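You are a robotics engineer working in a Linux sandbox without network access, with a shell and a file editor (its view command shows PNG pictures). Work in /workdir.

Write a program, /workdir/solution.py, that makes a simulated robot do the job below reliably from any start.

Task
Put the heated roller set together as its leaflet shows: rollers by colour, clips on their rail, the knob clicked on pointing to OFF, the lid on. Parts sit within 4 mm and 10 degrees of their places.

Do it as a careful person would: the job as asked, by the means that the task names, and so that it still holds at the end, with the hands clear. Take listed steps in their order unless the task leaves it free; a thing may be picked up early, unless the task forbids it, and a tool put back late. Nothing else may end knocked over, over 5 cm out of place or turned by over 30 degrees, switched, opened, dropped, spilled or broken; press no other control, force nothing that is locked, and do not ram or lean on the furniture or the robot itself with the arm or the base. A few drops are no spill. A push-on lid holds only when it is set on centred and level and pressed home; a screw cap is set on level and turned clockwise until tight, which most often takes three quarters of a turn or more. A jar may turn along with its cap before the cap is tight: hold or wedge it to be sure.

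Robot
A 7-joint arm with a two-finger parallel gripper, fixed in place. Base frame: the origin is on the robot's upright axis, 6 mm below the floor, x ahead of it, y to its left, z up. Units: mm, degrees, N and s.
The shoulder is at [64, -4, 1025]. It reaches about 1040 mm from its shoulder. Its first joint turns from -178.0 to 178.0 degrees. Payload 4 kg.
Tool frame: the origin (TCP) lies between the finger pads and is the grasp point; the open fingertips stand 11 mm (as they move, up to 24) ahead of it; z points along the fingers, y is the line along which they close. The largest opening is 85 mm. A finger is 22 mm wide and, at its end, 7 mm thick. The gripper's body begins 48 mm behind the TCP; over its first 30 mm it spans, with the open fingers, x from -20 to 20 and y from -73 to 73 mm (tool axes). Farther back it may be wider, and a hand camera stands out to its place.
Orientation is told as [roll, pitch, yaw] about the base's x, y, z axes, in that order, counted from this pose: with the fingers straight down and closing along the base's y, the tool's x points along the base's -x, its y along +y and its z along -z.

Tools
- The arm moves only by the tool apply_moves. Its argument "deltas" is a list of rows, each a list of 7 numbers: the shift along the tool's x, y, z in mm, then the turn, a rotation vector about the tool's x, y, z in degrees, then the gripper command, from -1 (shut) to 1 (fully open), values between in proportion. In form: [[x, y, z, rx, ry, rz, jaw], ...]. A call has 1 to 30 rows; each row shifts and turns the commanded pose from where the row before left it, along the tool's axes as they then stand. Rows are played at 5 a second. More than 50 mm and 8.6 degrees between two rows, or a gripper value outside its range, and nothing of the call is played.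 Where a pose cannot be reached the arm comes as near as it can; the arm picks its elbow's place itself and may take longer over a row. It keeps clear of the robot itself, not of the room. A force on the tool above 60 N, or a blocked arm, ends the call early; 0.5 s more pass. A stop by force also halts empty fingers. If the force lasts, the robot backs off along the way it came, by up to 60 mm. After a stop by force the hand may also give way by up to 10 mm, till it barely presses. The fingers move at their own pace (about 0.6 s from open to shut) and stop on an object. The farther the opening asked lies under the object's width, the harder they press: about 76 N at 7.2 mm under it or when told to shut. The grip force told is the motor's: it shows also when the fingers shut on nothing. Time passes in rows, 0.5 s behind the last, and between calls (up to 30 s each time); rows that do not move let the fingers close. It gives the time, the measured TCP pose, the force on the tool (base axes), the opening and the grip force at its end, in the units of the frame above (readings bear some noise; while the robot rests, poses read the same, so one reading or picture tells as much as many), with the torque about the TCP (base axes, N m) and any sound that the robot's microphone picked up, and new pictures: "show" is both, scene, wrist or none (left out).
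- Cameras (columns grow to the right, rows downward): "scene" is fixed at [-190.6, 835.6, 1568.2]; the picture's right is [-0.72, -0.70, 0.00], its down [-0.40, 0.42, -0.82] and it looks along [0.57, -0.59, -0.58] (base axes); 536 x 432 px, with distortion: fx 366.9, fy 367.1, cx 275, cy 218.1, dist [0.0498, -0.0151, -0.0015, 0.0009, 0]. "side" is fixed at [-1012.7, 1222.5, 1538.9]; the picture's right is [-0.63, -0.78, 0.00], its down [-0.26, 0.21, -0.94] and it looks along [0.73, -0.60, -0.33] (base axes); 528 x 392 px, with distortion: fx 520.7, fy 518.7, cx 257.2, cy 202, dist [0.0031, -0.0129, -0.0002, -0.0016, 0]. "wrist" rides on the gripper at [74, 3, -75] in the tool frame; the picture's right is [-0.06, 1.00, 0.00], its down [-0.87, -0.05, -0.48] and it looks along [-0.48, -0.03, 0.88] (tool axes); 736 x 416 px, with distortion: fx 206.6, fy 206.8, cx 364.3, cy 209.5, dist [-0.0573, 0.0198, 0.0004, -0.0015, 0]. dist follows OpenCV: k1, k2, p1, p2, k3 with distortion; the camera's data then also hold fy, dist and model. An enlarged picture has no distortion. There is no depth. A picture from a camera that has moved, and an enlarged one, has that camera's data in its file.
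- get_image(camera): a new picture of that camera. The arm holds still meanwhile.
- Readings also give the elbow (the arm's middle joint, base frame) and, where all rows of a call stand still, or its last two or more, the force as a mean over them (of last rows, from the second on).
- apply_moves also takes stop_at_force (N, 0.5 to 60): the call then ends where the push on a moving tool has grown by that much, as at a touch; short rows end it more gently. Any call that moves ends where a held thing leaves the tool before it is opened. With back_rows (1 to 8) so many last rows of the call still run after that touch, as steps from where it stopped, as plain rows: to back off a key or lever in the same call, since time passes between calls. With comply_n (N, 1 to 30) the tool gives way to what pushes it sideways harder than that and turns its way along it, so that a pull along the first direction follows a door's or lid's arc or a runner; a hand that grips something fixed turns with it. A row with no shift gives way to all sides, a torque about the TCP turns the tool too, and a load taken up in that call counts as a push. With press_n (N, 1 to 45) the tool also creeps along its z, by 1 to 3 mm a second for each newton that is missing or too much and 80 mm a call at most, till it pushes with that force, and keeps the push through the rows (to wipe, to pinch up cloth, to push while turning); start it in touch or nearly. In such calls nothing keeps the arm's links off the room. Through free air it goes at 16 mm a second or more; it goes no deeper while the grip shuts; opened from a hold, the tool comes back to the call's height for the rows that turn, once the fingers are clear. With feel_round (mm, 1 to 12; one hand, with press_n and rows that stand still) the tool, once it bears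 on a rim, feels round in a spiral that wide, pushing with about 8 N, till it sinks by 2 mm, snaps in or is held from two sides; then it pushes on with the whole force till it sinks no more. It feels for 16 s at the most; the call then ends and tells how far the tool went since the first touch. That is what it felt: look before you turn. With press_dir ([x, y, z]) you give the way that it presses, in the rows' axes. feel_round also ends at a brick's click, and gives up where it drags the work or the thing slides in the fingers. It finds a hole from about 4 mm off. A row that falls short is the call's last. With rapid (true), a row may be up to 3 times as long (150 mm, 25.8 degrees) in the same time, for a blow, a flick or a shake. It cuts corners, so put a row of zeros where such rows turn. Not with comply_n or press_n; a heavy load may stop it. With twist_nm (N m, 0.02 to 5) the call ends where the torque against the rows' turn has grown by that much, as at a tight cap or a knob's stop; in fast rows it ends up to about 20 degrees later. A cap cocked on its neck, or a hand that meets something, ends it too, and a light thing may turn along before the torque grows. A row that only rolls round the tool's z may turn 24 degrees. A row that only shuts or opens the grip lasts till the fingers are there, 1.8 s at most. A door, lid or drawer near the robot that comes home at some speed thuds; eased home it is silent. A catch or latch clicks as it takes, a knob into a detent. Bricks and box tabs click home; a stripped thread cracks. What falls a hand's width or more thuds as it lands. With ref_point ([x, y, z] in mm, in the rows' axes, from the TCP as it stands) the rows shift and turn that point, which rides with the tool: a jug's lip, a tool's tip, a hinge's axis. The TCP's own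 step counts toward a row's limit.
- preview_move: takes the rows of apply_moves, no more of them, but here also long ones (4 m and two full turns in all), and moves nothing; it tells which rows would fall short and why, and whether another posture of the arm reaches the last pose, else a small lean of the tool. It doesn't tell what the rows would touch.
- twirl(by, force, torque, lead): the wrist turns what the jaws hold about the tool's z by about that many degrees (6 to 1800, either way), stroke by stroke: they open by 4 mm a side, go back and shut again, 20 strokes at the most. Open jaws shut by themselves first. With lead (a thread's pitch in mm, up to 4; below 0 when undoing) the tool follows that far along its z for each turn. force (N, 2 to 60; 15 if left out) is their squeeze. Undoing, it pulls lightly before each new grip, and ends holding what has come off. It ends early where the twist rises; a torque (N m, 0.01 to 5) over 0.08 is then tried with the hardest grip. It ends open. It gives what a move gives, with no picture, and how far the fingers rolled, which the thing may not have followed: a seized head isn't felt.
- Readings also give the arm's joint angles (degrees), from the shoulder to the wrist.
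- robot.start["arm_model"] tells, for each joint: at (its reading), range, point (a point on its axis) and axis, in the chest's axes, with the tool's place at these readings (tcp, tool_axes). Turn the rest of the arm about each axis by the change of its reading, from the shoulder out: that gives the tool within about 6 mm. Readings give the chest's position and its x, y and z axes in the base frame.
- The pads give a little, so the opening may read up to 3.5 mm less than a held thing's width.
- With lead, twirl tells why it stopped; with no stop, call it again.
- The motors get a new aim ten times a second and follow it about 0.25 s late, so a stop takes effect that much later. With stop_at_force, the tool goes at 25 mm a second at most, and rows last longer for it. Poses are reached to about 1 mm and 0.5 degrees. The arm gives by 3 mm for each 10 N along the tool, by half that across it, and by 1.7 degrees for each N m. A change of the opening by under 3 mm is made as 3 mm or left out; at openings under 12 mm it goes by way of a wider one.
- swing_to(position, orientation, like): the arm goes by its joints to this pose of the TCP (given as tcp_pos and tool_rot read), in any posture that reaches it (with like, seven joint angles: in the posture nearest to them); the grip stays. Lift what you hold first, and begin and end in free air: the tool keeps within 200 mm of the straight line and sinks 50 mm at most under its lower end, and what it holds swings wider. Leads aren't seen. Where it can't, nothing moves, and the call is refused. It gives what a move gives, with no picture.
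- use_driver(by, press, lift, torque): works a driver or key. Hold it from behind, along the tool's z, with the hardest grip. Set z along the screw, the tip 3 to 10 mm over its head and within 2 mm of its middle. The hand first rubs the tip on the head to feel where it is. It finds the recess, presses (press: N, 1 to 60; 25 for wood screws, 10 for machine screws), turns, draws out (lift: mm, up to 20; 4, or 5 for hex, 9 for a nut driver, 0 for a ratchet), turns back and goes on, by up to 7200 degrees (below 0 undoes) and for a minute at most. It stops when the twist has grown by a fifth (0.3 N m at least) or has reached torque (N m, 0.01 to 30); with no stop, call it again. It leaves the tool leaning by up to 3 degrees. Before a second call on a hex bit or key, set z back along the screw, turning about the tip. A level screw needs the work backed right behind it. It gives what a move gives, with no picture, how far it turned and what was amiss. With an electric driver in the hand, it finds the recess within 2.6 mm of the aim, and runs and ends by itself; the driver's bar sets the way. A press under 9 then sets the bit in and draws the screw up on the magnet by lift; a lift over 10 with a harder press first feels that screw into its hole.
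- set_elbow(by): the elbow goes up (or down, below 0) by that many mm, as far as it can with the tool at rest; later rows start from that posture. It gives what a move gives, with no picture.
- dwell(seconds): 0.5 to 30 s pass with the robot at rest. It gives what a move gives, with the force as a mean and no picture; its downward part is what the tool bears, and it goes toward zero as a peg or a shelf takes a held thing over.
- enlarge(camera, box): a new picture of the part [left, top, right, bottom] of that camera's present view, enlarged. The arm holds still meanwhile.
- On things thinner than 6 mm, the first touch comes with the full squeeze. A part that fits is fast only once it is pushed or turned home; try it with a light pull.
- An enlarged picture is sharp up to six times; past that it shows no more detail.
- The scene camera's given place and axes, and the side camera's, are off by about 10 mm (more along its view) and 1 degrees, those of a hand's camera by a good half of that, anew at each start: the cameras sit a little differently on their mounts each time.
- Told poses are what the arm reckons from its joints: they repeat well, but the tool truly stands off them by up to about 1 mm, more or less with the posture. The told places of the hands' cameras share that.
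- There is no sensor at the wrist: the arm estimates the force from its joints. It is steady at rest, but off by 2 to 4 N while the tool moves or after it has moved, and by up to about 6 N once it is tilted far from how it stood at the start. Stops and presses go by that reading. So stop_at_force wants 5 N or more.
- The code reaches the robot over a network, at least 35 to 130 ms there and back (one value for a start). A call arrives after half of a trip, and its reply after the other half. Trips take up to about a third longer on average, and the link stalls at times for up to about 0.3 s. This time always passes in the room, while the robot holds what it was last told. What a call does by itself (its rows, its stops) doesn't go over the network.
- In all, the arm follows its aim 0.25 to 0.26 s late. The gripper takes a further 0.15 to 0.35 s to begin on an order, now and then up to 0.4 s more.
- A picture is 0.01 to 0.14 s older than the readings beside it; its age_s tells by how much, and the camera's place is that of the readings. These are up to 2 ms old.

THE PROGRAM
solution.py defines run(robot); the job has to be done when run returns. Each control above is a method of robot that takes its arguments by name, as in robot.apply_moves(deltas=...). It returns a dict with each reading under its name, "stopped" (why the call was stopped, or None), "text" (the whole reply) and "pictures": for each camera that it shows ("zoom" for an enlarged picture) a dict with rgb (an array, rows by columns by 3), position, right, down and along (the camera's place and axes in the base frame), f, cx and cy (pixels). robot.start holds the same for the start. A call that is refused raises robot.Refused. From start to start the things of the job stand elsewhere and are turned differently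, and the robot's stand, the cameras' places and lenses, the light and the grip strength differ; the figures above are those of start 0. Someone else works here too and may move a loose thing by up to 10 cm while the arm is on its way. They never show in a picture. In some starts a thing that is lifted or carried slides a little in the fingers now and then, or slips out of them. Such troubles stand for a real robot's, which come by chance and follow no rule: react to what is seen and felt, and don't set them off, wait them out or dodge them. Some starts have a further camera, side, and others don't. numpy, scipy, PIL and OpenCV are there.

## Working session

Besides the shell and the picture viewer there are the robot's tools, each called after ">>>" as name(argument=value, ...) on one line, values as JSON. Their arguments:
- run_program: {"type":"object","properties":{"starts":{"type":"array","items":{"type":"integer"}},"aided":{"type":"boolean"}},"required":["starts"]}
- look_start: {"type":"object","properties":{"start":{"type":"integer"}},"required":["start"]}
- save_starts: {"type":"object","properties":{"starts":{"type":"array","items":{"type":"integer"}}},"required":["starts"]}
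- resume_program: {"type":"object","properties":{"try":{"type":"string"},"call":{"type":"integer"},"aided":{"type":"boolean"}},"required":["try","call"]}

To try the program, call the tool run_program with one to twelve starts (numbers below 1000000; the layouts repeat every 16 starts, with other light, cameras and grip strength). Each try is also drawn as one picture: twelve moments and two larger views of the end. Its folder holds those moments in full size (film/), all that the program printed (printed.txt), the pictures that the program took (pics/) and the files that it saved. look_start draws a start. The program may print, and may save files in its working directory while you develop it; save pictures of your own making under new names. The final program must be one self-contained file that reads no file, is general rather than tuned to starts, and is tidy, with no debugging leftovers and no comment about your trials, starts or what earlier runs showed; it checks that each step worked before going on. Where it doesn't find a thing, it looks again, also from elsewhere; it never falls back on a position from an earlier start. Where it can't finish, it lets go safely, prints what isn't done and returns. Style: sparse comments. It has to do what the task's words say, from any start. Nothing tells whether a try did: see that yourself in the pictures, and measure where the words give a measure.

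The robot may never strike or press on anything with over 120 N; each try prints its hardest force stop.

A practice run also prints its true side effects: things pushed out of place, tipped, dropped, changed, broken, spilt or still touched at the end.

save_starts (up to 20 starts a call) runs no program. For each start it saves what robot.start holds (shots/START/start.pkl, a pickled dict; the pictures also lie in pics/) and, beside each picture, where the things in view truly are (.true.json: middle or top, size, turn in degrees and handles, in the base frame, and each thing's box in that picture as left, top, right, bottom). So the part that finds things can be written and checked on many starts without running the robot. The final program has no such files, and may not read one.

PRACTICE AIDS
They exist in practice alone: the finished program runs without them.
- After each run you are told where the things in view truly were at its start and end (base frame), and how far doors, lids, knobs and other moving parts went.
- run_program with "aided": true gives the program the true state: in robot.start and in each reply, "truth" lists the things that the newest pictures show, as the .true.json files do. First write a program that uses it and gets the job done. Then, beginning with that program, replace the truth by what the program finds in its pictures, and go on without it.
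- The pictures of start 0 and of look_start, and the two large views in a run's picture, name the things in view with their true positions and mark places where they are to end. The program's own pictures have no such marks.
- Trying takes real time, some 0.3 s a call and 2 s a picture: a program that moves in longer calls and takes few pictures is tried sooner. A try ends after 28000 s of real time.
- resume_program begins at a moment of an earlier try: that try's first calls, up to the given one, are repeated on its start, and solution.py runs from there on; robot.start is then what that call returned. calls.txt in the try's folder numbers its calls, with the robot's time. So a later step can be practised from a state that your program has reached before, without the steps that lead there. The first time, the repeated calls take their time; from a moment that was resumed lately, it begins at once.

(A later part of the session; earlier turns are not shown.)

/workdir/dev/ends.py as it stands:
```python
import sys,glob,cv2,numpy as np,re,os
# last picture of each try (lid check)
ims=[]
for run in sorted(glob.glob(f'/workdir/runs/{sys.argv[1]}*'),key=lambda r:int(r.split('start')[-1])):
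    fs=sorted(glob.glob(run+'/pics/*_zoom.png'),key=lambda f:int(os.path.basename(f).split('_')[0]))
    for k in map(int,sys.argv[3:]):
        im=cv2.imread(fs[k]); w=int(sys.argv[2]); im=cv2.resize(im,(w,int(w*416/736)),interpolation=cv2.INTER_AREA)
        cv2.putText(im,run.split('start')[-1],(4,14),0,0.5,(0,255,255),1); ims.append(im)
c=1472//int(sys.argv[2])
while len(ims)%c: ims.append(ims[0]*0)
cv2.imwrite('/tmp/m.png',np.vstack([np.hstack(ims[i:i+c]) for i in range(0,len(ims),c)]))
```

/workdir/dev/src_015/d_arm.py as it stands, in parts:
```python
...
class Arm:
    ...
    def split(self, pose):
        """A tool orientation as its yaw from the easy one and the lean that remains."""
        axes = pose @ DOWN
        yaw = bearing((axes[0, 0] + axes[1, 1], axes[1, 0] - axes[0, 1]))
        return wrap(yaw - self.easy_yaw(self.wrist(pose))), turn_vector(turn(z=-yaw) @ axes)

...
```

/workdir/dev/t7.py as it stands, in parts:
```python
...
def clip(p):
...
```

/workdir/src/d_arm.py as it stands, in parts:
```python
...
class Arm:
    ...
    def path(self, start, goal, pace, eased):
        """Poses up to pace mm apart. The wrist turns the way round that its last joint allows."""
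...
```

View /workdir/runs/027_start30/film.png

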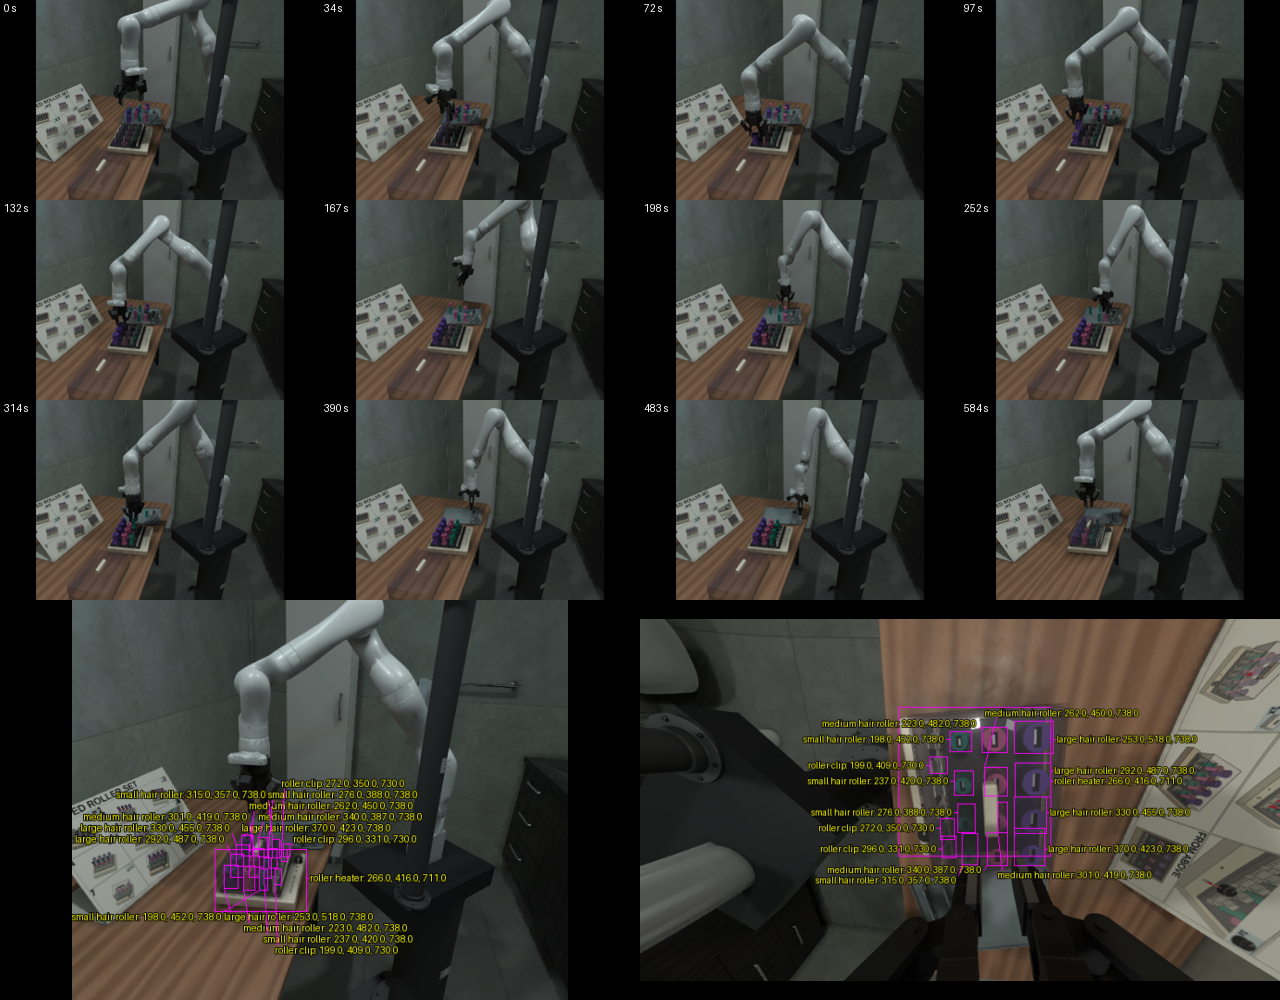

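View /tmp/m.png

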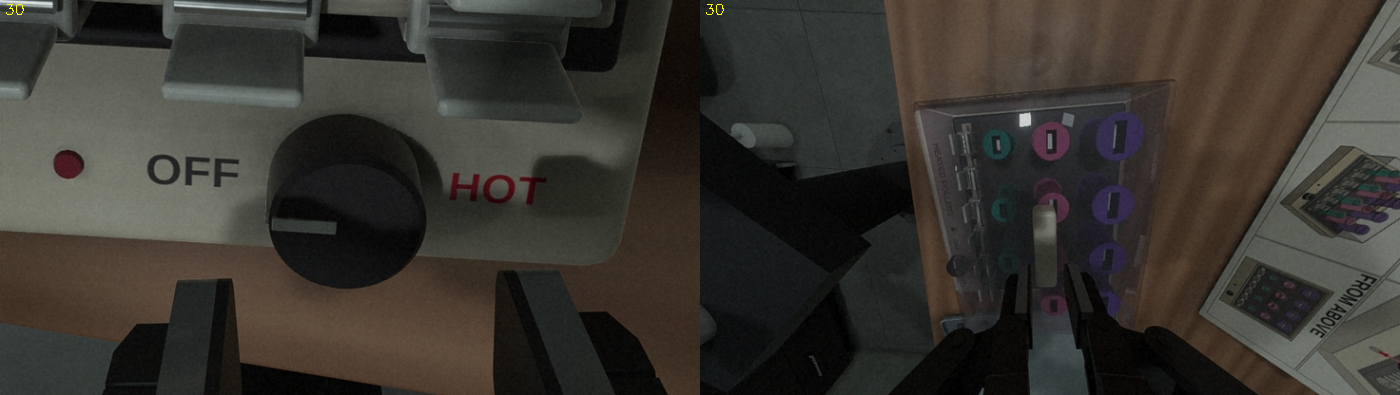

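>>> run_program(starts=[31,33,36,37,39,40,41,42,43,48,54])

```text
start 31: the program ran to its end; ended at 624 s after 367 calls; force stops 0; side effects: none; picture: runs/028_start31/film.png
truly, at the start (base frame, mm): roller heater middle [441.0, 507.0, 737.0], turned -64.0 degrees; large hair roller middle [686.0, 303.0, 726.0], turned -133.0 degrees; large hair roller middle [615.0, 179.0, 726.0], turned -113.0 degrees; large hair roller middle [617.0, 246.0, 726.0], turned 65.0 degrees; large hair roller middle [650.0, 360.0, 726.0], turned 67.0 degrees; medium hair roller middle [524.0, 303.0, 726.0], turned -82.0 degrees; medium hair roller middle [710.0, 196.0, 726.0], turned 95.0 degrees; medium hair roller middle [623.0, 293.0, 726.0], turned 12.0 degrees; medium hair roller middle [565.0, 216.0, 726.0], turned 77.0 degrees; small hair roller middle [712.0, 246.0, 726.0], turned -137.0 degrees; small hair roller middle [565.0, 275.0, 726.0], turned -51.0 degrees; small hair roller middle [583.0, 323.0, 726.0], turned 57.0 degrees; small hair roller middle [663.0, 182.0, 726.0], turned 35.0 degrees; roller clip middle [446.0, 252.0, 718.0], turned 118.0 degrees; roller clip middle [452.0, 212.0, 716.0], turned 122.0 degrees; roller clip middle [471.0, 172.0, 716.0], turned 103.0 degrees
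truly, at the end (base frame, mm): roller heater middle [441.0, 507.0, 737.0], turned -64.0 degrees; large hair roller middle [473.0, 612.0, 765.0], turned -64.0 degrees; large hair roller middle [497.0, 564.0, 765.0], turned -64.0 degrees; large hair roller middle [543.0, 468.0, 765.0], turned 116.0 degrees; large hair roller middle [520.0, 516.0, 765.0], turned 116.0 degrees; medium hair roller middle [499.0, 446.0, 765.0], turned -65.0 degrees; medium hair roller middle [429.0, 590.0, 765.0], turned 116.0 degrees; medium hair roller middle [453.0, 543.0, 765.0], turned -65.0 degrees; medium hair roller middle [476.0, 494.0, 765.0], turned 115.0 degrees; small hair roller middle [462.0, 429.0, 765.0], turned -64.0 degrees; small hair roller middle [392.0, 572.0, 765.0], turned -64.0 degrees; small hair roller middle [415.0, 524.0, 765.0], turned 117.0 degrees; small hair roller middle [439.0, 477.0, 765.0], turned -64.0 degrees; roller clip middle [418.0, 441.0, 758.0], turned 116.0 degrees; roller clip middle [431.0, 412.0, 758.0], turned 116.0 degrees; roller clip middle [404.0, 470.0, 758.0], turned 116.0 degrees
The set is put together.

start 33: the program ran to its end; ended at 861 s after 433 calls; force stops 0; side effects: none; picture: runs/028_start33/film.png
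truly, at the start (base frame, mm): roller heater middle [306.0, 455.0, 721.0], turned -48.0 degrees; large hair roller middle [574.0, 325.0, 709.0], turned -116.0 degrees; large hair roller middle [536.0, 161.0, 709.0], turned -94.0 degrees; large hair roller middle [534.0, 224.0, 709.0], turned 96.0 degrees; large hair roller middle [546.0, 387.0, 709.0], turned 94.0 degrees; medium hair roller middle [438.0, 288.0, 709.0], turned -45.0 degrees; medium hair roller middle [611.0, 222.0, 709.0], turned -37.0 degrees; medium hair roller middle [527.0, 297.0, 709.0], turned 92.0 degrees; medium hair roller middle [479.0, 211.0, 709.0], turned 79.0 degrees; small hair roller middle [588.0, 286.0, 709.0], turned 39.0 degrees; small hair roller middle [453.0, 249.0, 709.0], turned 18.0 degrees; small hair roller middle [502.0, 327.0, 709.0], turned 157.0 degrees; small hair roller middle [572.0, 182.0, 709.0], turned 11.0 degrees; roller clip middle [357.0, 255.0, 702.0], turned 119.0 degrees; roller clip middle [368.0, 214.0, 700.0], turned 114.0 degrees; roller clip middle [412.0, 185.0, 700.0], turned 109.0 degrees
truly, at the end (base frame, mm): roller heater middle [306.0, 455.0, 721.0], turned -48.0 degrees; large hair roller middle [378.0, 484.0, 748.0], turned 132.0 degrees; large hair roller middle [411.0, 447.0, 748.0], turned -48.0 degrees; large hair roller middle [308.0, 560.0, 748.0], turned -47.0 degrees; large hair roller middle [343.0, 522.0, 748.0], turned -48.0 degrees; medium hair roller middle [376.0, 415.0, 748.0], turned -47.0 degrees; medium hair roller middle [307.0, 491.0, 748.0], turned -48.0 degrees; medium hair roller middle [342.0, 453.0, 748.0], turned 132.0 degrees; medium hair roller middle [273.0, 528.0, 748.0], turned 132.0 degrees; small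 hair roller middle [312.0, 426.0, 748.0], turned -48.0 degrees; small hair roller middle [243.0, 501.0, 748.0], turned -49.0 degrees; small hair roller middle [278.0, 464.0, 748.0], turned 132.0 degrees; small hair roller middle [347.0, 388.0, 748.0], turned -48.0 degrees; roller clip middle [260.0, 434.0, 740.0], turned 132.0 degrees; roller clip middle [280.0, 412.0, 740.0], turned 132.0 degrees; roller clip middle [218.0, 481.0, 740.0], turned 132.0 degrees
The set is put together.

start 36: the program ran to its end; ended at 599 s after 356 calls; force stops 0; side effects: none; picture: runs/028_start36/film.png
truly, at the start (base frame, mm): roller heater middle [399.0, 584.0, 769.0], turned -36.0 degrees; large hair roller middle [637.0, 487.0, 757.0], turned 96.0 degrees; large hair roller middle [646.0, 277.0, 757.0], turned 12.0 degrees; large hair roller middle [642.0, 369.0, 757.0], turned 9.0 degrees; large hair roller middle [582.0, 528.0, 757.0], turned -129.0 degrees; medium hair roller middle [518.0, 391.0, 757.0], turned 14.0 degrees; medium hair roller middle [716.0, 391.0, 757.0], turned 155.0 degrees; medium hair roller middle [592.0, 431.0, 757.0], turned -116.0 degrees; medium hair roller middle [622.0, 327.0, 757.0], turned 45.0 degrees; small hair roller middle [677.0, 415.0, 757.0], turned -111.0 degrees; small hair roller middle [572.0, 382.0, 757.0], turned 35.0 degrees; small hair roller middle [542.0, 471.0, 757.0], turned 27.0 degrees; small hair roller middle [684.0, 363.0, 757.0], turned 45.0 degrees; roller clip middle [448.0, 300.0, 747.0], turned 140.0 degrees; roller clip middle [489.0, 270.0, 747.0], turned -52.0 degrees; roller clip middle [524.0, 250.0, 747.0], turned 136.0 degrees
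truly, at the end (base frame, mm): roller heater middle [399.0, 584.0, 769.0], turned -36.0 degrees; large hair roller middle [512.0, 598.0, 798.0], turned 145.0 degrees; large hair roller middle [378.0, 696.0, 798.0], turned -36.0 degrees; large hair roller middle [467.0, 631.0, 798.0], turned -36.0 degrees; large hair roller middle [423.0, 664.0, 798.0], turned -36.0 degrees; medium hair roller middle [348.0, 655.0, 798.0], turned -36.0 degrees; medium hair roller middle [482.0, 557.0, 798.0], turned 144.0 degrees; medium hair roller middle [437.0, 589.0, 798.0], turned -35.0 degrees; medium hair roller middle [393.0, 622.0, 798.0], turned 144.0 degrees; small hair roller middle [412.0, 554.0, 798.0], turned -36.0 degrees; small hair roller middle [322.0, 620.0, 798.0], turned 144.0 degrees; small hair roller middle [367.0, 586.0, 798.0], turned -38.0 degrees; small hair roller middle [456.0, 522.0, 798.0], turned 144.0 degrees; roller clip middle [354.0, 552.0, 790.0], turned 144.0 degrees; roller clip middle [435.0, 493.0, 790.0], turned -36.0 degrees; roller clip middle [408.0, 513.0, 790.0], turned 144.0 degrees
The set is put together.

start 37: the program ran to its end; ended at 610 s after 355 calls; force stops 0; side effects: none; picture: runs/028_start37/film.png
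truly, at the start (base frame, mm): roller heater middle [364.0, 442.0, 733.0], turned -24.0 degrees; large hair roller middle [582.0, 379.0, 721.0], turned 85.0 degrees; large hair roller middle [627.0, 227.0, 721.0], turned -24.0 degrees; large hair roller middle [616.0, 282.0, 721.0], turned 20.0 degrees; large hair roller middle [536.0, 402.0, 721.0], turned 26.0 degrees; medium hair roller middle [469.0, 283.0, 721.0], turned 110.0 degrees; medium hair roller middle [666.0, 318.0, 721.0], turned 46.0 degrees; medium hair roller middle [573.0, 329.0, 721.0], turned -138.0 degrees; medium hair roller middle [576.0, 255.0, 721.0], turned -72.0 degrees; small hair roller middle [640.0, 368.0, 721.0], turned 108.0 degrees; small hair roller middle [527.0, 278.0, 721.0], turned 135.0 degrees; small hair roller middle [500.0, 334.0, 721.0], turned 38.0 degrees; small hair roller middle [673.0, 267.0, 721.0], turned -16.0 degrees; roller clip middle [430.0, 192.0, 712.0], turned 139.0 degrees; roller clip middle [467.0, 181.0, 712.0], turned 161.0 degrees; roller clip middle [503.0, 154.0, 712.0], turned 153.0 degrees
truly, at the end (base frame, mm): roller heater middle [364.0, 442.0, 733.0], turned -24.0 degrees; large hair roller middle [464.0, 477.0, 760.0], turned -24.0 degrees; large hair roller middle [323.0, 540.0, 760.0], turned 156.0 degrees; large hair roller middle [370.0, 519.0, 760.0], turned -24.0 degrees; large hair roller middle [417.0, 498.0, 760.0], turned -24.0 degrees; medium hair roller middle [398.0, 454.0, 760.0], turned 156.0 degrees; medium hair roller middle [444.0, 433.0, 760.0], turned 156.0 degrees; medium hair roller middle [303.0, 496.0, 760.0], turned 156.0 degrees; medium hair roller middle [351.0, 475.0, 760.0], turned -24.0 degrees;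 small hair roller middle [428.0, 396.0, 760.0], turned 156.0 degrees; small hair roller middle [333.0, 438.0, 760.0], turned 156.0 degrees; small hair roller middle [287.0, 459.0, 760.0], turned -24.0 degrees; small hair roller middle [381.0, 417.0, 760.0], turned -24.0 degrees; roller clip middle [386.0, 379.0, 752.0], turned 156.0 degrees; roller clip middle [416.0, 366.0, 752.0], turned 156.0 degrees; roller clip middle [299.0, 417.0, 752.0], turned 156.0 degrees
The set is put together.

start 39: the program ran to its end; ended at 1044 s after 529 calls; force stops 0; side effects: none; picture: runs/028_start39/film.png
truly, at the start (base frame, mm): roller heater middle [285.0, 492.0, 719.0], turned -50.0 degrees; large hair roller middle [508.0, 384.0, 707.0], turned 61.0 degrees; large hair roller middle [497.0, 212.0, 707.0], turned -180.0 degrees; large hair roller middle [510.0, 302.0, 707.0], turned 62.0 degrees; large hair roller middle [457.0, 429.0, 707.0], turned -34.0 degrees; medium hair roller middle [396.0, 322.0, 707.0], turned -141.0 degrees; medium hair roller middle [573.0, 303.0, 707.0], turned 12.0 degrees; medium hair roller middle [474.0, 335.0, 707.0], turned -83.0 degrees; medium hair roller middle [468.0, 267.0, 707.0], turned -115.0 degrees; small hair roller middle [528.0, 338.0, 707.0], turned -87.0 degrees; small hair roller middle [423.0, 266.0, 707.0], turned 153.0 degrees; small hair roller middle [429.0, 368.0, 707.0], turned 58.0 degrees; small hair roller middle [558.0, 236.0, 707.0], turned -71.0 degrees; roller clip middle [314.0, 227.0, 698.0], turned 143.0 degrees; roller clip middle [352.0, 216.0, 700.0], turned 138.0 degrees; roller clip middle [382.0, 189.0, 700.0], turned 138.0 degrees
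truly, at the end (base frame, mm): roller heater middle [285.0, 492.0, 719.0], turned -50.0 degrees; large hair roller middle [292.0, 598.0, 746.0], turned 130.0 degrees; large hair roller middle [390.0, 479.0, 746.0], turned 130.0 degrees; large hair roller middle [324.0, 559.0, 746.0], turned 130.0 degrees; large hair roller middle [358.0, 519.0, 746.0], turned 130.0 degrees; medium hair roller middle [321.0, 488.0, 746.0], turned 128.0 degrees; medium hair roller middle [288.0, 528.0, 746.0], turned -51.0 degrees; medium hair roller middle [354.0, 448.0, 746.0], turned -50.0 degrees; medium hair roller middle [255.0, 568.0, 746.0], turned -51.0 degrees; small hair roller middle [323.0, 423.0, 746.0], turned -50.0 degrees; small hair roller middle [257.0, 502.0, 746.0], turned 128.0 degrees; small hair roller middle [290.0, 462.0, 746.0], turned -51.0 degrees; small hair roller middle [224.0, 542.0, 746.0], turned -51.0 degrees; roller clip middle [298.0, 401.0, 738.0], turned 130.0 degrees; roller clip middle [276.0, 426.0, 738.0], turned 129.0 degrees; roller clip middle [257.0, 451.0, 738.0], turned 129.0 degrees
The set is put together.

start 40: the program ran to its end; ended at 602 s after 347 calls; force stops 0; side effects: none; picture: runs/028_start40/film.png
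truly, at the start (base frame, mm): roller heater middle [144.0, 606.0, 759.0], turned -42.0 degrees; large hair roller middle [383.0, 495.0, 747.0], turned 138.0 degrees; large hair roller middle [391.0, 329.0, 747.0], turned -135.0 degrees; large hair roller middle [382.0, 396.0, 747.0], turned 162.0 degrees; large hair roller middle [320.0, 539.0, 747.0], turned 31.0 degrees; medium hair roller middle [246.0, 462.0, 747.0], turned 93.0 degrees; medium hair roller middle [479.0, 433.0, 747.0], turned -136.0 degrees; medium hair roller middle [353.0, 463.0, 747.0], turned -69.0 degrees; medium hair roller middle [326.0, 357.0, 747.0], turned 173.0 degrees; small hair roller middle [440.0, 450.0, 747.0], turned -8.0 degrees; small hair roller middle [314.0, 407.0, 747.0], turned 53.0 degrees; small hair roller middle [295.0, 498.0, 747.0], turned 136.0 degrees; small hair roller middle [437.0, 372.0, 747.0], turned -117.0 degrees; roller clip middle [203.0, 369.0, 737.0], turned 148.0 degrees; roller clip middle [208.0, 329.0, 737.0], turned 134.0 degrees; roller clip middle [248.0, 301.0, 737.0], turned 151.0 degrees
truly, at the end (base frame, mm): roller heater middle [144.0, 606.0, 759.0], turned -42.0 degrees; large hair roller middle [135.0, 719.0, 788.0], turned 138.0 degrees; large hair roller middle [256.0, 608.0, 788.0], turned 138.0 degrees; large hair roller middle [175.0, 682.0, 788.0], turned 139.0 degrees; large hair roller middle [216.0, 646.0, 788.0], turned 138.0 degrees; medium hair roller middle [182.0, 607.0, 788.0], turned -42.0 degrees; medium hair roller middle [222.0, 571.0, 788.0], turned 138.0 degrees; medium hair roller middle [101.0, 681.0, 788.0], turned -42.0 degrees; medium hair roller middle [141.0, 644.0, 788.0], turned 138.0 degrees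; small hair roller middle [194.0, 540.0, 788.0], turned -42.0 degrees; small hair roller middle [153.0, 576.0, 788.0], turned -42.0 degrees; small hair roller middle [72.0, 649.0, 788.0], turned 139.0 degrees; small hair roller middle [113.0, 613.0, 788.0], turned 138.0 degrees; roller clip middle [96.0, 581.0, 780.0], turned 138.0 degrees; roller clip middle [145.0, 537.0, 780.0], turned 138.0 degrees; roller clip middle [170.0, 513.0, 780.0], turned 138.0 degrees
The set is put together.

start 41: the program ran to its end; ended at 575 s after 347 calls; force stops 0; side effects: none; picture: runs/028_start41/film.png
truly, at the start (base frame, mm): roller heater middle [220.0, 572.0, 785.0], turned -41.0 degrees; large hair roller middle [482.0, 506.0, 773.0], turned -117.0 degrees; large hair roller middle [513.0, 348.0, 773.0], turned 107.0 degrees; large hair roller middle [504.0, 431.0, 773.0], turned -62.0 degrees; large hair roller middle [430.0, 534.0, 773.0], turned 170.0 degrees; medium hair roller middle [364.0, 460.0, 773.0], turned -128.0 degrees; medium hair roller middle [606.0, 423.0, 773.0], turned 59.0 degrees; medium hair roller middle [445.0, 476.0, 773.0], turned 85.0 degrees; medium hair roller middle [472.0, 379.0, 773.0], turned -30.0 degrees; small hair roller middle [524.0, 476.0, 773.0], turned -103.0 degrees; small hair roller middle [433.0, 404.0, 773.0], turned 93.0 degrees; small hair roller middle [392.0, 497.0, 773.0], turned -149.0 degrees; small hair roller middle [538.0, 390.0, 773.0], turned -159.0 degrees; roller clip middle [300.0, 344.0, 763.0], turned 154.0 degrees; roller clip middle [350.0, 338.0, 763.0], turned 148.0 degrees; roller clip middle [383.0, 297.0, 765.0], turned 143.0 degrees
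truly, at the end (base frame, mm): roller heater middle [220.0, 572.0, 785.0], turned -41.0 degrees; large hair roller middle [250.0, 649.0, 815.0], turned -41.0 degrees; large hair roller middle [292.0, 613.0, 815.0], turned 139.0 degrees; large hair roller middle [208.0, 686.0, 815.0], turned -41.0 degrees; large hair roller middle [335.0, 576.0, 815.0], turned 138.0 degrees; medium hair roller middle [217.0, 611.0, 815.0], turned -41.0 degrees; medium hair roller middle [300.0, 537.0, 815.0], turned 140.0 degrees; medium hair roller middle [175.0, 648.0, 815.0], turned 138.0 degrees; medium hair roller middle [258.0, 575.0, 815.0], turned -42.0 degrees; small hair roller middle [271.0, 505.0, 815.0], turned -41.0 degrees; small hair roller middle [188.0, 578.0, 815.0], turned 139.0 degrees; small hair roller middle [145.0, 615.0, 815.0], turned 138.0 degrees; small hair roller middle [230.0, 542.0, 815.0], turned 139.0 degrees; roller clip middle [249.0, 477.0, 807.0], turned 139.0 degrees; roller clip middle [121.0, 589.0, 807.0], turned 139.0 degrees; roller clip middle [223.0, 500.0, 807.0], turned 138.0 degrees
The set is put together.

start 42: the program ran to its end; ended at 564 s after 343 calls; force stops 0; side effects: none; picture: runs/028_start42/film.png
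truly, at the start (base frame, mm): roller heater middle [328.0, 559.0, 710.0], turned -49.0 degrees; large hair roller middle [570.0, 444.0, 699.0], turned 81.0 degrees; large hair roller middle [517.0, 276.0, 699.0], turned -139.0 degrees; large hair roller middle [526.0, 353.0, 699.0], turned -12.0 degrees; large hair roller middle [508.0, 489.0, 699.0], turned 6.0 degrees; medium hair roller middle [437.0, 423.0, 699.0], turned 115.0 degrees; medium hair roller middle [635.0, 363.0, 699.0], turned -98.0 degrees; medium hair roller middle [510.0, 416.0, 699.0], turned -36.0 degrees; medium hair roller middle [500.0, 317.0, 699.0], turned -42.0 degrees; small hair roller middle [602.0, 389.0, 699.0], turned 1.0 degrees; small hair roller middle [455.0, 359.0, 699.0], turned -24.0 degrees; small hair roller middle [487.0, 446.0, 699.0], turned 118.0 degrees; small hair roller middle [570.0, 307.0, 699.0], turned -3.0 degrees; roller clip middle [365.0, 359.0, 690.0], turned 129.0 degrees; roller clip middle [364.0, 315.0, 690.0], turned 123.0 degrees; roller clip middle [419.0, 294.0, 690.0], turned 136.0 degrees
truly, at the end (base frame, mm): roller heater middle [328.0, 559.0, 710.0], turned -49.0 degrees; large hair roller middle [365.0, 625.0, 736.0], turned 131.0 degrees; large hair roller middle [430.0, 549.0, 736.0], turned 131.0 degrees; large hair roller middle [397.0, 587.0, 736.0], turned 131.0 degrees; large hair roller middle [333.0, 662.0, 736.0], turned -49.0 degrees; medium hair roller middle [297.0, 633.0, 736.0], turned 131.0 degrees; medium hair roller middle [395.0, 518.0, 736.0], turned -49.0 degrees; medium hair roller middle [330.0, 595.0, 736.0], turned -49.0 degrees; medium hair roller middle [362.0, 557.0, 736.0], turned -50.0 degrees; small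 hair roller middle [366.0, 493.0, 736.0], turned -50.0 degrees; small hair roller middle [300.0, 569.0, 736.0], turned -49.0 degrees; small hair roller middle [268.0, 606.0, 736.0], turned 131.0 degrees; small hair roller middle [333.0, 531.0, 736.0], turned -50.0 degrees; roller clip middle [302.0, 517.0, 729.0], turned 132.0 degrees; roller clip middle [321.0, 494.0, 729.0], turned 131.0 degrees; roller clip middle [342.0, 471.0, 729.0], turned 131.0 degrees
The set is put together.

start 43: the program ran to its end; ended at 635 s after 352 calls; force stops 0; side effects: none; picture: runs/028_start43/film.png
truly, at the start (base frame, mm): roller heater middle [169.0, 555.0, 729.0], turned -50.0 degrees; large hair roller middle [415.0, 425.0, 717.0], turned 134.0 degrees; large hair roller middle [407.0, 242.0, 717.0], turned -135.0 degrees; large hair roller middle [409.0, 338.0, 717.0], turned -39.0 degrees; large hair roller middle [383.0, 464.0, 717.0], turned -79.0 degrees; medium hair roller middle [276.0, 387.0, 717.0], turned -15.0 degrees; medium hair roller middle [509.0, 344.0, 717.0], turned 131.0 degrees; medium hair roller middle [368.0, 369.0, 717.0], turned -66.0 degrees; medium hair roller middle [383.0, 288.0, 717.0], turned 54.0 degrees; small hair roller middle [481.0, 377.0, 717.0], turned 174.0 degrees; small hair roller middle [332.0, 327.0, 717.0], turned -105.0 degrees; small hair roller middle [347.0, 405.0, 717.0], turned -109.0 degrees; small hair roller middle [450.0, 296.0, 717.0], turned 112.0 degrees; roller clip middle [217.0, 296.0, 708.0], turned -45.0 degrees; roller clip middle [250.0, 268.0, 708.0], turned 135.0 degrees; roller clip middle [306.0, 249.0, 708.0], turned 143.0 degrees
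truly, at the end (base frame, mm): roller heater middle [169.0, 555.0, 729.0], turned -50.0 degrees; large hair roller middle [175.0, 662.0, 756.0], turned 130.0 degrees; large hair roller middle [275.0, 542.0, 756.0], turned 130.0 degrees; large hair roller middle [241.0, 581.0, 756.0], turned 130.0 degrees; large hair roller middle [208.0, 622.0, 756.0], turned 130.0 degrees; medium hair roller middle [205.0, 551.0, 756.0], turned -51.0 degrees; medium hair roller middle [237.0, 511.0, 756.0], turned 128.0 degrees; medium hair roller middle [171.0, 591.0, 756.0], turned -51.0 degrees; medium hair roller middle [138.0, 631.0, 756.0], turned -51.0 degrees; small hair roller middle [173.0, 525.0, 756.0], turned -50.0 degrees; small hair roller middle [206.0, 485.0, 756.0], turned 130.0 degrees; small hair roller middle [107.0, 605.0, 756.0], turned 130.0 degrees; small hair roller middle [140.0, 565.0, 756.0], turned -51.0 degrees; roller clip middle [161.0, 488.0, 749.0], turned -50.0 degrees; roller clip middle [181.0, 464.0, 749.0], turned 130.0 degrees; roller clip middle [140.0, 513.0, 749.0], turned 130.0 degrees
The set is put together.

start 48: the program ran to its end; ended at 652 s after 384 calls; force stops 0; side effects: none; picture: runs/028_start48/film.png
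truly, at the start (base frame, mm): roller heater middle [483.0, 476.0, 680.0], turned -52.0 degrees; large hair roller middle [709.0, 293.0, 669.0], turned 31.0 degrees; large hair roller middle [633.0, 154.0, 669.0], turned 155.0 degrees; large hair roller middle [676.0, 236.0, 669.0], turned -96.0 degrees; large hair roller middle [683.0, 357.0, 669.0], turned 84.0 degrees; medium hair roller middle [598.0, 314.0, 669.0], turned -140.0 degrees; medium hair roller middle [758.0, 208.0, 669.0], turned 158.0 degrees; medium hair roller middle [647.0, 293.0, 669.0], turned 99.0 degrees; medium hair roller middle [630.0, 233.0, 669.0], turned 95.0 degrees; small hair roller middle [715.0, 238.0, 669.0], turned -98.0 degrees; small hair roller middle [591.0, 260.0, 669.0], turned 117.0 degrees; small hair roller middle [630.0, 327.0, 669.0], turned -18.0 degrees; small hair roller middle [672.0, 193.0, 669.0], turned -106.0 degrees; roller clip middle [488.0, 276.0, 661.0], turned 114.0 degrees; roller clip middle [517.0, 244.0, 662.0], turned 109.0 degrees; roller clip middle [515.0, 205.0, 661.0], turned 105.0 degrees
truly, at the end (base frame, mm): roller heater middle [482.0, 475.0, 680.0], turned -52.0 degrees; large hair roller middle [551.0, 498.0, 705.0], turned -53.0 degrees; large hair roller middle [581.0, 460.0, 705.0], turned -51.0 degrees; large hair roller middle [491.0, 573.0, 705.0], turned -52.0 degrees; large hair roller middle [521.0, 536.0, 705.0], turned 129.0 degrees; medium hair roller middle [516.0, 471.0, 705.0], turned -52.0 degrees; medium hair roller middle [545.0, 433.0, 705.0], turned 128.0 degrees; medium hair roller middle [486.0, 508.0, 705.0], turned 127.0 degrees; medium hair roller middle [456.0, 546.0, 705.0], turned 128.0 degrees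; small hair roller middle [516.0, 410.0, 705.0], turned -52.0 degrees; small hair roller middle [427.0, 523.0, 705.0], turned 127.0 degrees; small hair roller middle [456.0, 485.0, 705.0], turned 128.0 degrees; small hair roller middle [486.0, 448.0, 705.0], turned -52.0 degrees; roller clip middle [457.0, 435.0, 698.0], turned 128.0 degrees; roller clip middle [420.0, 482.0, 698.0], turned 128.0 degrees; roller clip middle [438.0, 459.0, 698.0], turned 128.0 degrees
The set is put together.

start 54: the program ran to its end; ended at 701 s after 393 calls; force stops 0; side effects: none; picture: runs/028_start54/film.png
truly, at the start (base frame, mm): roller heater middle [278.0, 556.0, 783.0], turned -37.0 degrees; large hair roller middle [590.0, 469.0, 771.0], turned 60.0 degrees; large hair roller middle [594.0, 290.0, 771.0], turned -20.0 degrees; large hair roller middle [580.0, 396.0, 771.0], turned 72.0 degrees; large hair roller middle [534.0, 509.0, 771.0], turned 8.0 degrees; medium hair roller middle [451.0, 399.0, 771.0], turned -28.0 degrees; medium hair roller middle [665.0, 377.0, 771.0], turned 70.0 degrees; medium hair roller middle [525.0, 451.0, 771.0], turned -52.0 degrees; medium hair roller middle [541.0, 339.0, 771.0], turned 163.0 degrees; small hair roller middle [623.0, 415.0, 771.0], turned -109.0 degrees; small hair roller middle [470.0, 362.0, 771.0], turned 25.0 degrees; small hair roller middle [486.0, 458.0, 771.0], turned -60.0 degrees; small hair roller middle [623.0, 336.0, 771.0], turned 27.0 degrees; roller clip middle [376.0, 357.0, 760.0], turned 140.0 degrees; roller clip middle [408.0, 304.0, 762.0], turned 139.0 degrees; roller clip middle [436.0, 263.0, 760.0], turned 151.0 degrees
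truly, at the end (base frame, mm): roller heater middle [278.0, 556.0, 783.0], turned -37.0 degrees; large hair roller middle [302.0, 636.0, 813.0], turned 143.0 degrees; large hair roller middle [348.0, 602.0, 813.0], turned -36.0 degrees; large hair roller middle [257.0, 670.0, 813.0], turned 143.0 degrees; large hair roller middle [393.0, 569.0, 813.0], turned -37.0 degrees; medium hair roller middle [316.0, 561.0, 813.0], turned -38.0 degrees; medium hair roller middle [361.0, 527.0, 813.0], turned 144.0 degrees; medium hair roller middle [272.0, 594.0, 813.0], turned -37.0 degrees; medium hair roller middle [226.0, 628.0, 813.0], turned 143.0 degrees; small hair roller middle [335.0, 492.0, 813.0], turned -37.0 degrees; small hair roller middle [200.0, 592.0, 813.0], turned -37.0 degrees; small hair roller middle [246.0, 559.0, 813.0], turned -37.0 degrees; small hair roller middle [291.0, 525.0, 813.0], turned -36.0 degrees; roller clip middle [177.0, 565.0, 804.0], turned 143.0 degrees; roller clip middle [260.0, 503.0, 804.0], turned 144.0 degrees; roller clip middle [233.0, 523.0, 804.0], turned 143.0 degrees
The set is put together.
```

```bash
cd /workdir && python3 dev/ends.py 028 368 -6 -1 && ls runs/028_start39 && head -30 runs/028_start39/calls.txt && ls runs/028_start39/pics | head
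```

```text
calls.txt
film
film.png
pics
printed.txt
solution.py
1 2.3 s apply_moves
2 10.6 s swing_to
3 12.4 s apply_moves
4 12.4 s enlarge
5 17.1 s apply_moves
6 17.2 s enlarge
7 21.8 s apply_moves
8 21.8 s enlarge
9 29.0 s apply_moves
10 29.1 s enlarge
11 33.0 s apply_moves
12 33.1 s enlarge
13 36.8 s apply_moves
14 36.9 s enlarge
15 41.4 s apply_moves
16 41.5 s enlarge
17 54.8 s apply_moves
18 54.9 s enlarge
19 60.1 s apply_moves
20 60.2 s enlarge
21 62.0 s apply_moves
22 63.6 s apply_moves
23 63.7 s enlarge
24 65.1 s apply_moves
25 69.3 s apply_moves
26 69.3 s enlarge
27 71.8 s apply_moves
28 73.5 s apply_moves
29 75.9 s apply_moves
30 77.5 s apply_moves
000_scene.json
000_scene.png
000_side.json
000_side.png
000_wrist.json
000_wrist.png
005_zoom.json
005_zoom.png
008_zoom.json
008_zoom.png
```

View /tmp/m.png

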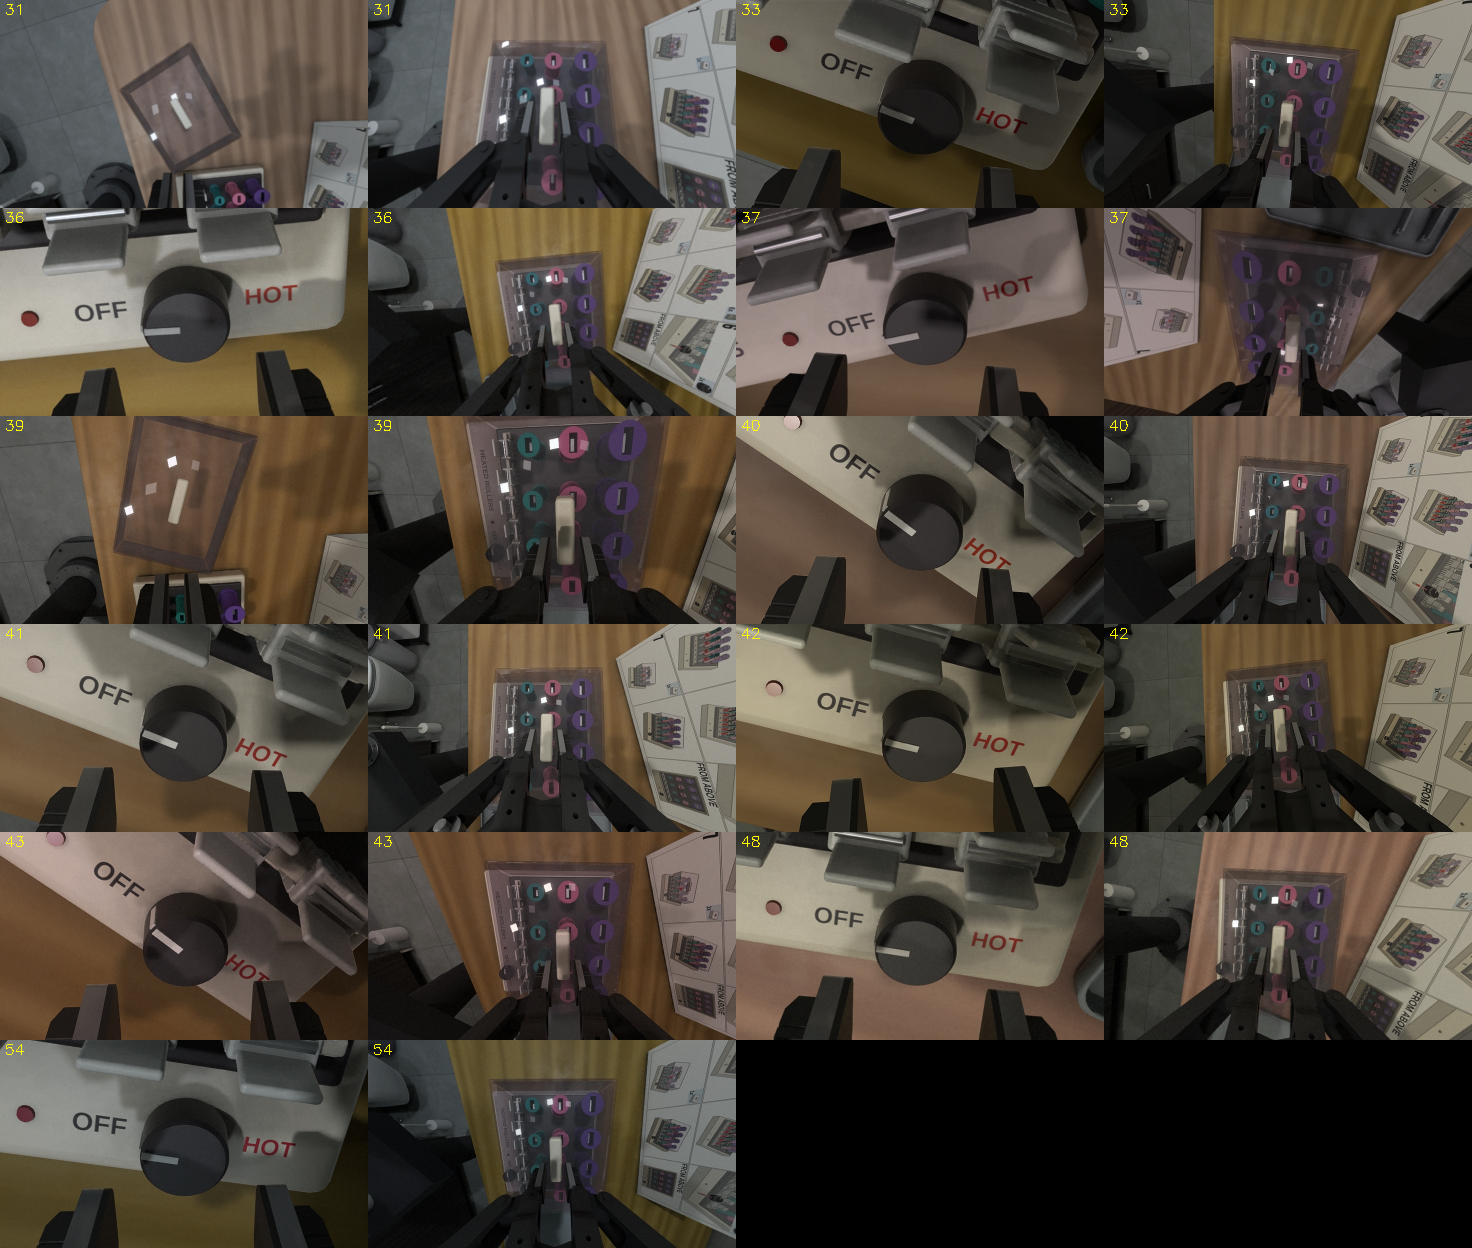

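```bash
cd /workdir && cat runs/028_start39/pics/005_zoom.json; python3 - <<'E'
import glob,os,json,re
for run in sorted(glob.glob('runs/027*')+glob.glob('runs/028*'),key=lambda r:int(r.split('start')[-1])):
    L=[l.split() for l in open(run+'/calls.txt')]
    s=''.join({'apply_moves':'a','enlarge':'E','swing_to':'S'}.get(l[3],'?') for l in L)
    s=re.sub(r'a+',lambda m:str(len(m.group())) if len(m.group())<10 else '(%d)'%len(m.group()),s).replace('E','')
    print(run[-2:],len(glob.glob(run+'/pics/*_zoom.png')),s)
E
```

```text
{"position": [495.9, 308.8, 1182.8], "right": [0.5598, -0.8271, -0.0493], "down": [-0.7971, -0.5538, 0.2407], "along": [-0.2263, -0.0955, -0.9694], "f": 375.0, "cx": 336.3, "cy": 236.1, "age_s": 0.127}30 109 1S11111111122511225112351122511225112251122511122511225112251122511225112251122511225112251122511225112255112251
31 118 1S11111111112251122511225112251122511225112251122511225112251122511225112251122511225112251112251132511226511221111112251
33 141 1S111111111212351122511225111111111111111111111271111111281225112251122511225112251122511225112251122511225112251122511225112251122511226(11)112251
36 111 1S111111111212251122511225112251122511225112251122511225112251122511225112251122511225112251122511225112251(11)112251
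37 110 1S111111111235112251122511212251122511225112251122511225112251122511225112251122511225112251122511225112368112351
39 179 1S111111111225112211111111112712211111111112611111113111111232S6122511225111235112251122511225111111111111128122511225112251122511225112251122511225112251122511225111225811221111112251
40 108 1S1111111112251122511225112251122511226112251122511225112251122511225112251122511225112251122511225112258112251
41 108 1S1111111112251122511225112251122511225112251122511225112251122511225112251122511225112251122511225112259112251
42 108 1S1111111112251122511225112251122511225112251122511225112251122511225112251122511225112251122511225112255112251
43 108 1S111111111225112251123511225112251122511225112251122511235112251122511225112351122511225112251122511225(11)112251
48 117 1S111111111225112251122511225112251122511225112251122511225112251122511225112251122444(10)122511225112251122511123517112251
54 123 1S1111111112251122511225112251122511225112251122511225112245112251122511225112251122511225112251122511226111111112812257112251
```

```bash
cd /workdir && cat > dev/span.py <<'E'
import sys,glob,cv2,numpy as np,os
w=int(sys.argv[1]); ims=[]
for spec in sys.argv[2:]:
    run,idx=spec.split(':')
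    fs=sorted(glob.glob(f'/workdir/runs/{run}/pics/*_zoom.png'),key=lambda f:int(os.path.basename(f).split('_')[0]))
    for part in idx.split(','):
        a,*b=part.split('-'); 
        for k in range(int(a),int(b[0] if b else a)+1):
            im=cv2.resize(cv2.imread(fs[k]),(w,int(w*416/736)),interpolation=cv2.INTER_AREA)
            im=np.clip(255*(im/255.)**0.7,0,255).astype(np.uint8)
            cv2.putText(im,f'{run.split("start")[-1]}:{k}',(4,14),0,0.5,(0,255,255),1); ims.append(im)
c=1472//w
while len(ims)%c: ims.append(ims[0]*0)
cv2.imwrite('/tmp/m.png',np.vstack([np.hstack(ims[i:i+c]) for i in range(0,len(ims),c)]))
E
python3 - <<'E'
import glob,re
for n in (31,33,39,48,54):
    run=f'/workdir/runs/028_start{n}'
    L=[l.split() for l in open(run+'/calls.txt')]
    out=[];c=0
    for l in L:
        if l[3]=='enlarge': out.append(c);c=0
        else:c+=1
    # print deviations
    i=0;res=[]
    while i<len(out):
        if out[i:i+3]==[1,1,2] and i+4<len(out) and out[i+3] in(2,3) and out[i+4]==5: res.append('ok');i+=5
        else: res.append(f'{i}:{out[i]}');i+=1
    print(n,' '.join(res))
E
python3 dev/span.py 294 028_start31:95-117 028_start48:81-89,104-110
```

```text
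31 0:3 1:1 2:1 3:1 4:1 5:1 6:1 7:1 ok ok ok ok ok ok ok ok ok ok ok ok ok ok ok ok 88:1 ok 94:1 95:1 96:3 97:2 98:5 99:1 100:1 101:2 102:2 103:6 104:5 105:1 106:1 107:2 108:2 109:1 110:1 111:1 112:1 ok
33 0:3 1:1 2:1 3:1 4:1 5:1 6:1 7:1 8:1 9:2 10:1 11:2 12:3 13:5 ok ok 24:1 25:1 26:1 27:1 28:1 29:1 30:1 31:1 32:1 33:1 34:1 35:1 36:1 37:1 38:1 39:1 40:1 41:1 42:1 43:1 44:1 45:2 46:7 47:1 48:1 49:1 50:1 51:1 52:1 53:1 54:2 55:8 56:1 57:2 58:2 59:5 ok ok ok ok ok ok ok ok ok ok ok ok ok ok 130:1 131:1 132:2 133:2 134:6 135:11 ok
39 0:3 1:1 2:1 3:1 4:1 5:1 6:1 ok 12:1 13:1 14:2 15:2 16:1 17:1 18:1 19:1 20:1 21:1 22:1 23:1 24:1 25:1 26:2 27:7 28:1 29:2 30:2 31:1 32:1 33:1 34:1 35:1 36:1 37:1 38:1 39:1 40:1 41:2 42:6 43:1 44:1 45:1 46:1 47:1 48:1 49:1 50:3 51:1 52:1 53:1 54:1 55:1 56:1 57:2 58:3 59:9 60:1 61:2 62:2 63:5 ok 69:1 ok ok ok ok 90:1 91:1 92:1 93:1 94:1 95:1 96:1 97:1 98:1 99:1 100:1 101:1 102:1 103:2 104:8 105:1 106:2 107:2 108:5 ok ok ok ok ok ok ok ok ok ok 159:1 ok 165:8 166:1 167:1 168:2 169:2 170:1 171:1 172:1 173:1 ok
48 0:3 1:1 2:1 3:1 4:1 5:1 6:1 ok ok ok ok ok ok ok ok ok ok ok ok ok ok 77:1 78:1 79:2 80:2 81:4 82:4 83:4 84:10 85:1 86:2 87:2 88:5 ok ok ok 104:1 ok 110:1 111:7 ok
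54 0:3 1:1 2:1 3:1 4:1 5:1 6:1 ok ok ok ok ok ok ok ok ok 52:1 53:1 54:2 55:2 56:4 57:5 ok ok ok ok ok ok ok ok 98:1 99:1 100:2 101:2 102:6 103:1 104:1 105:1 106:1 107:1 108:1 109:1 110:1 111:2 112:8 113:1 114:2 115:2 116:5 117:7 ok
```

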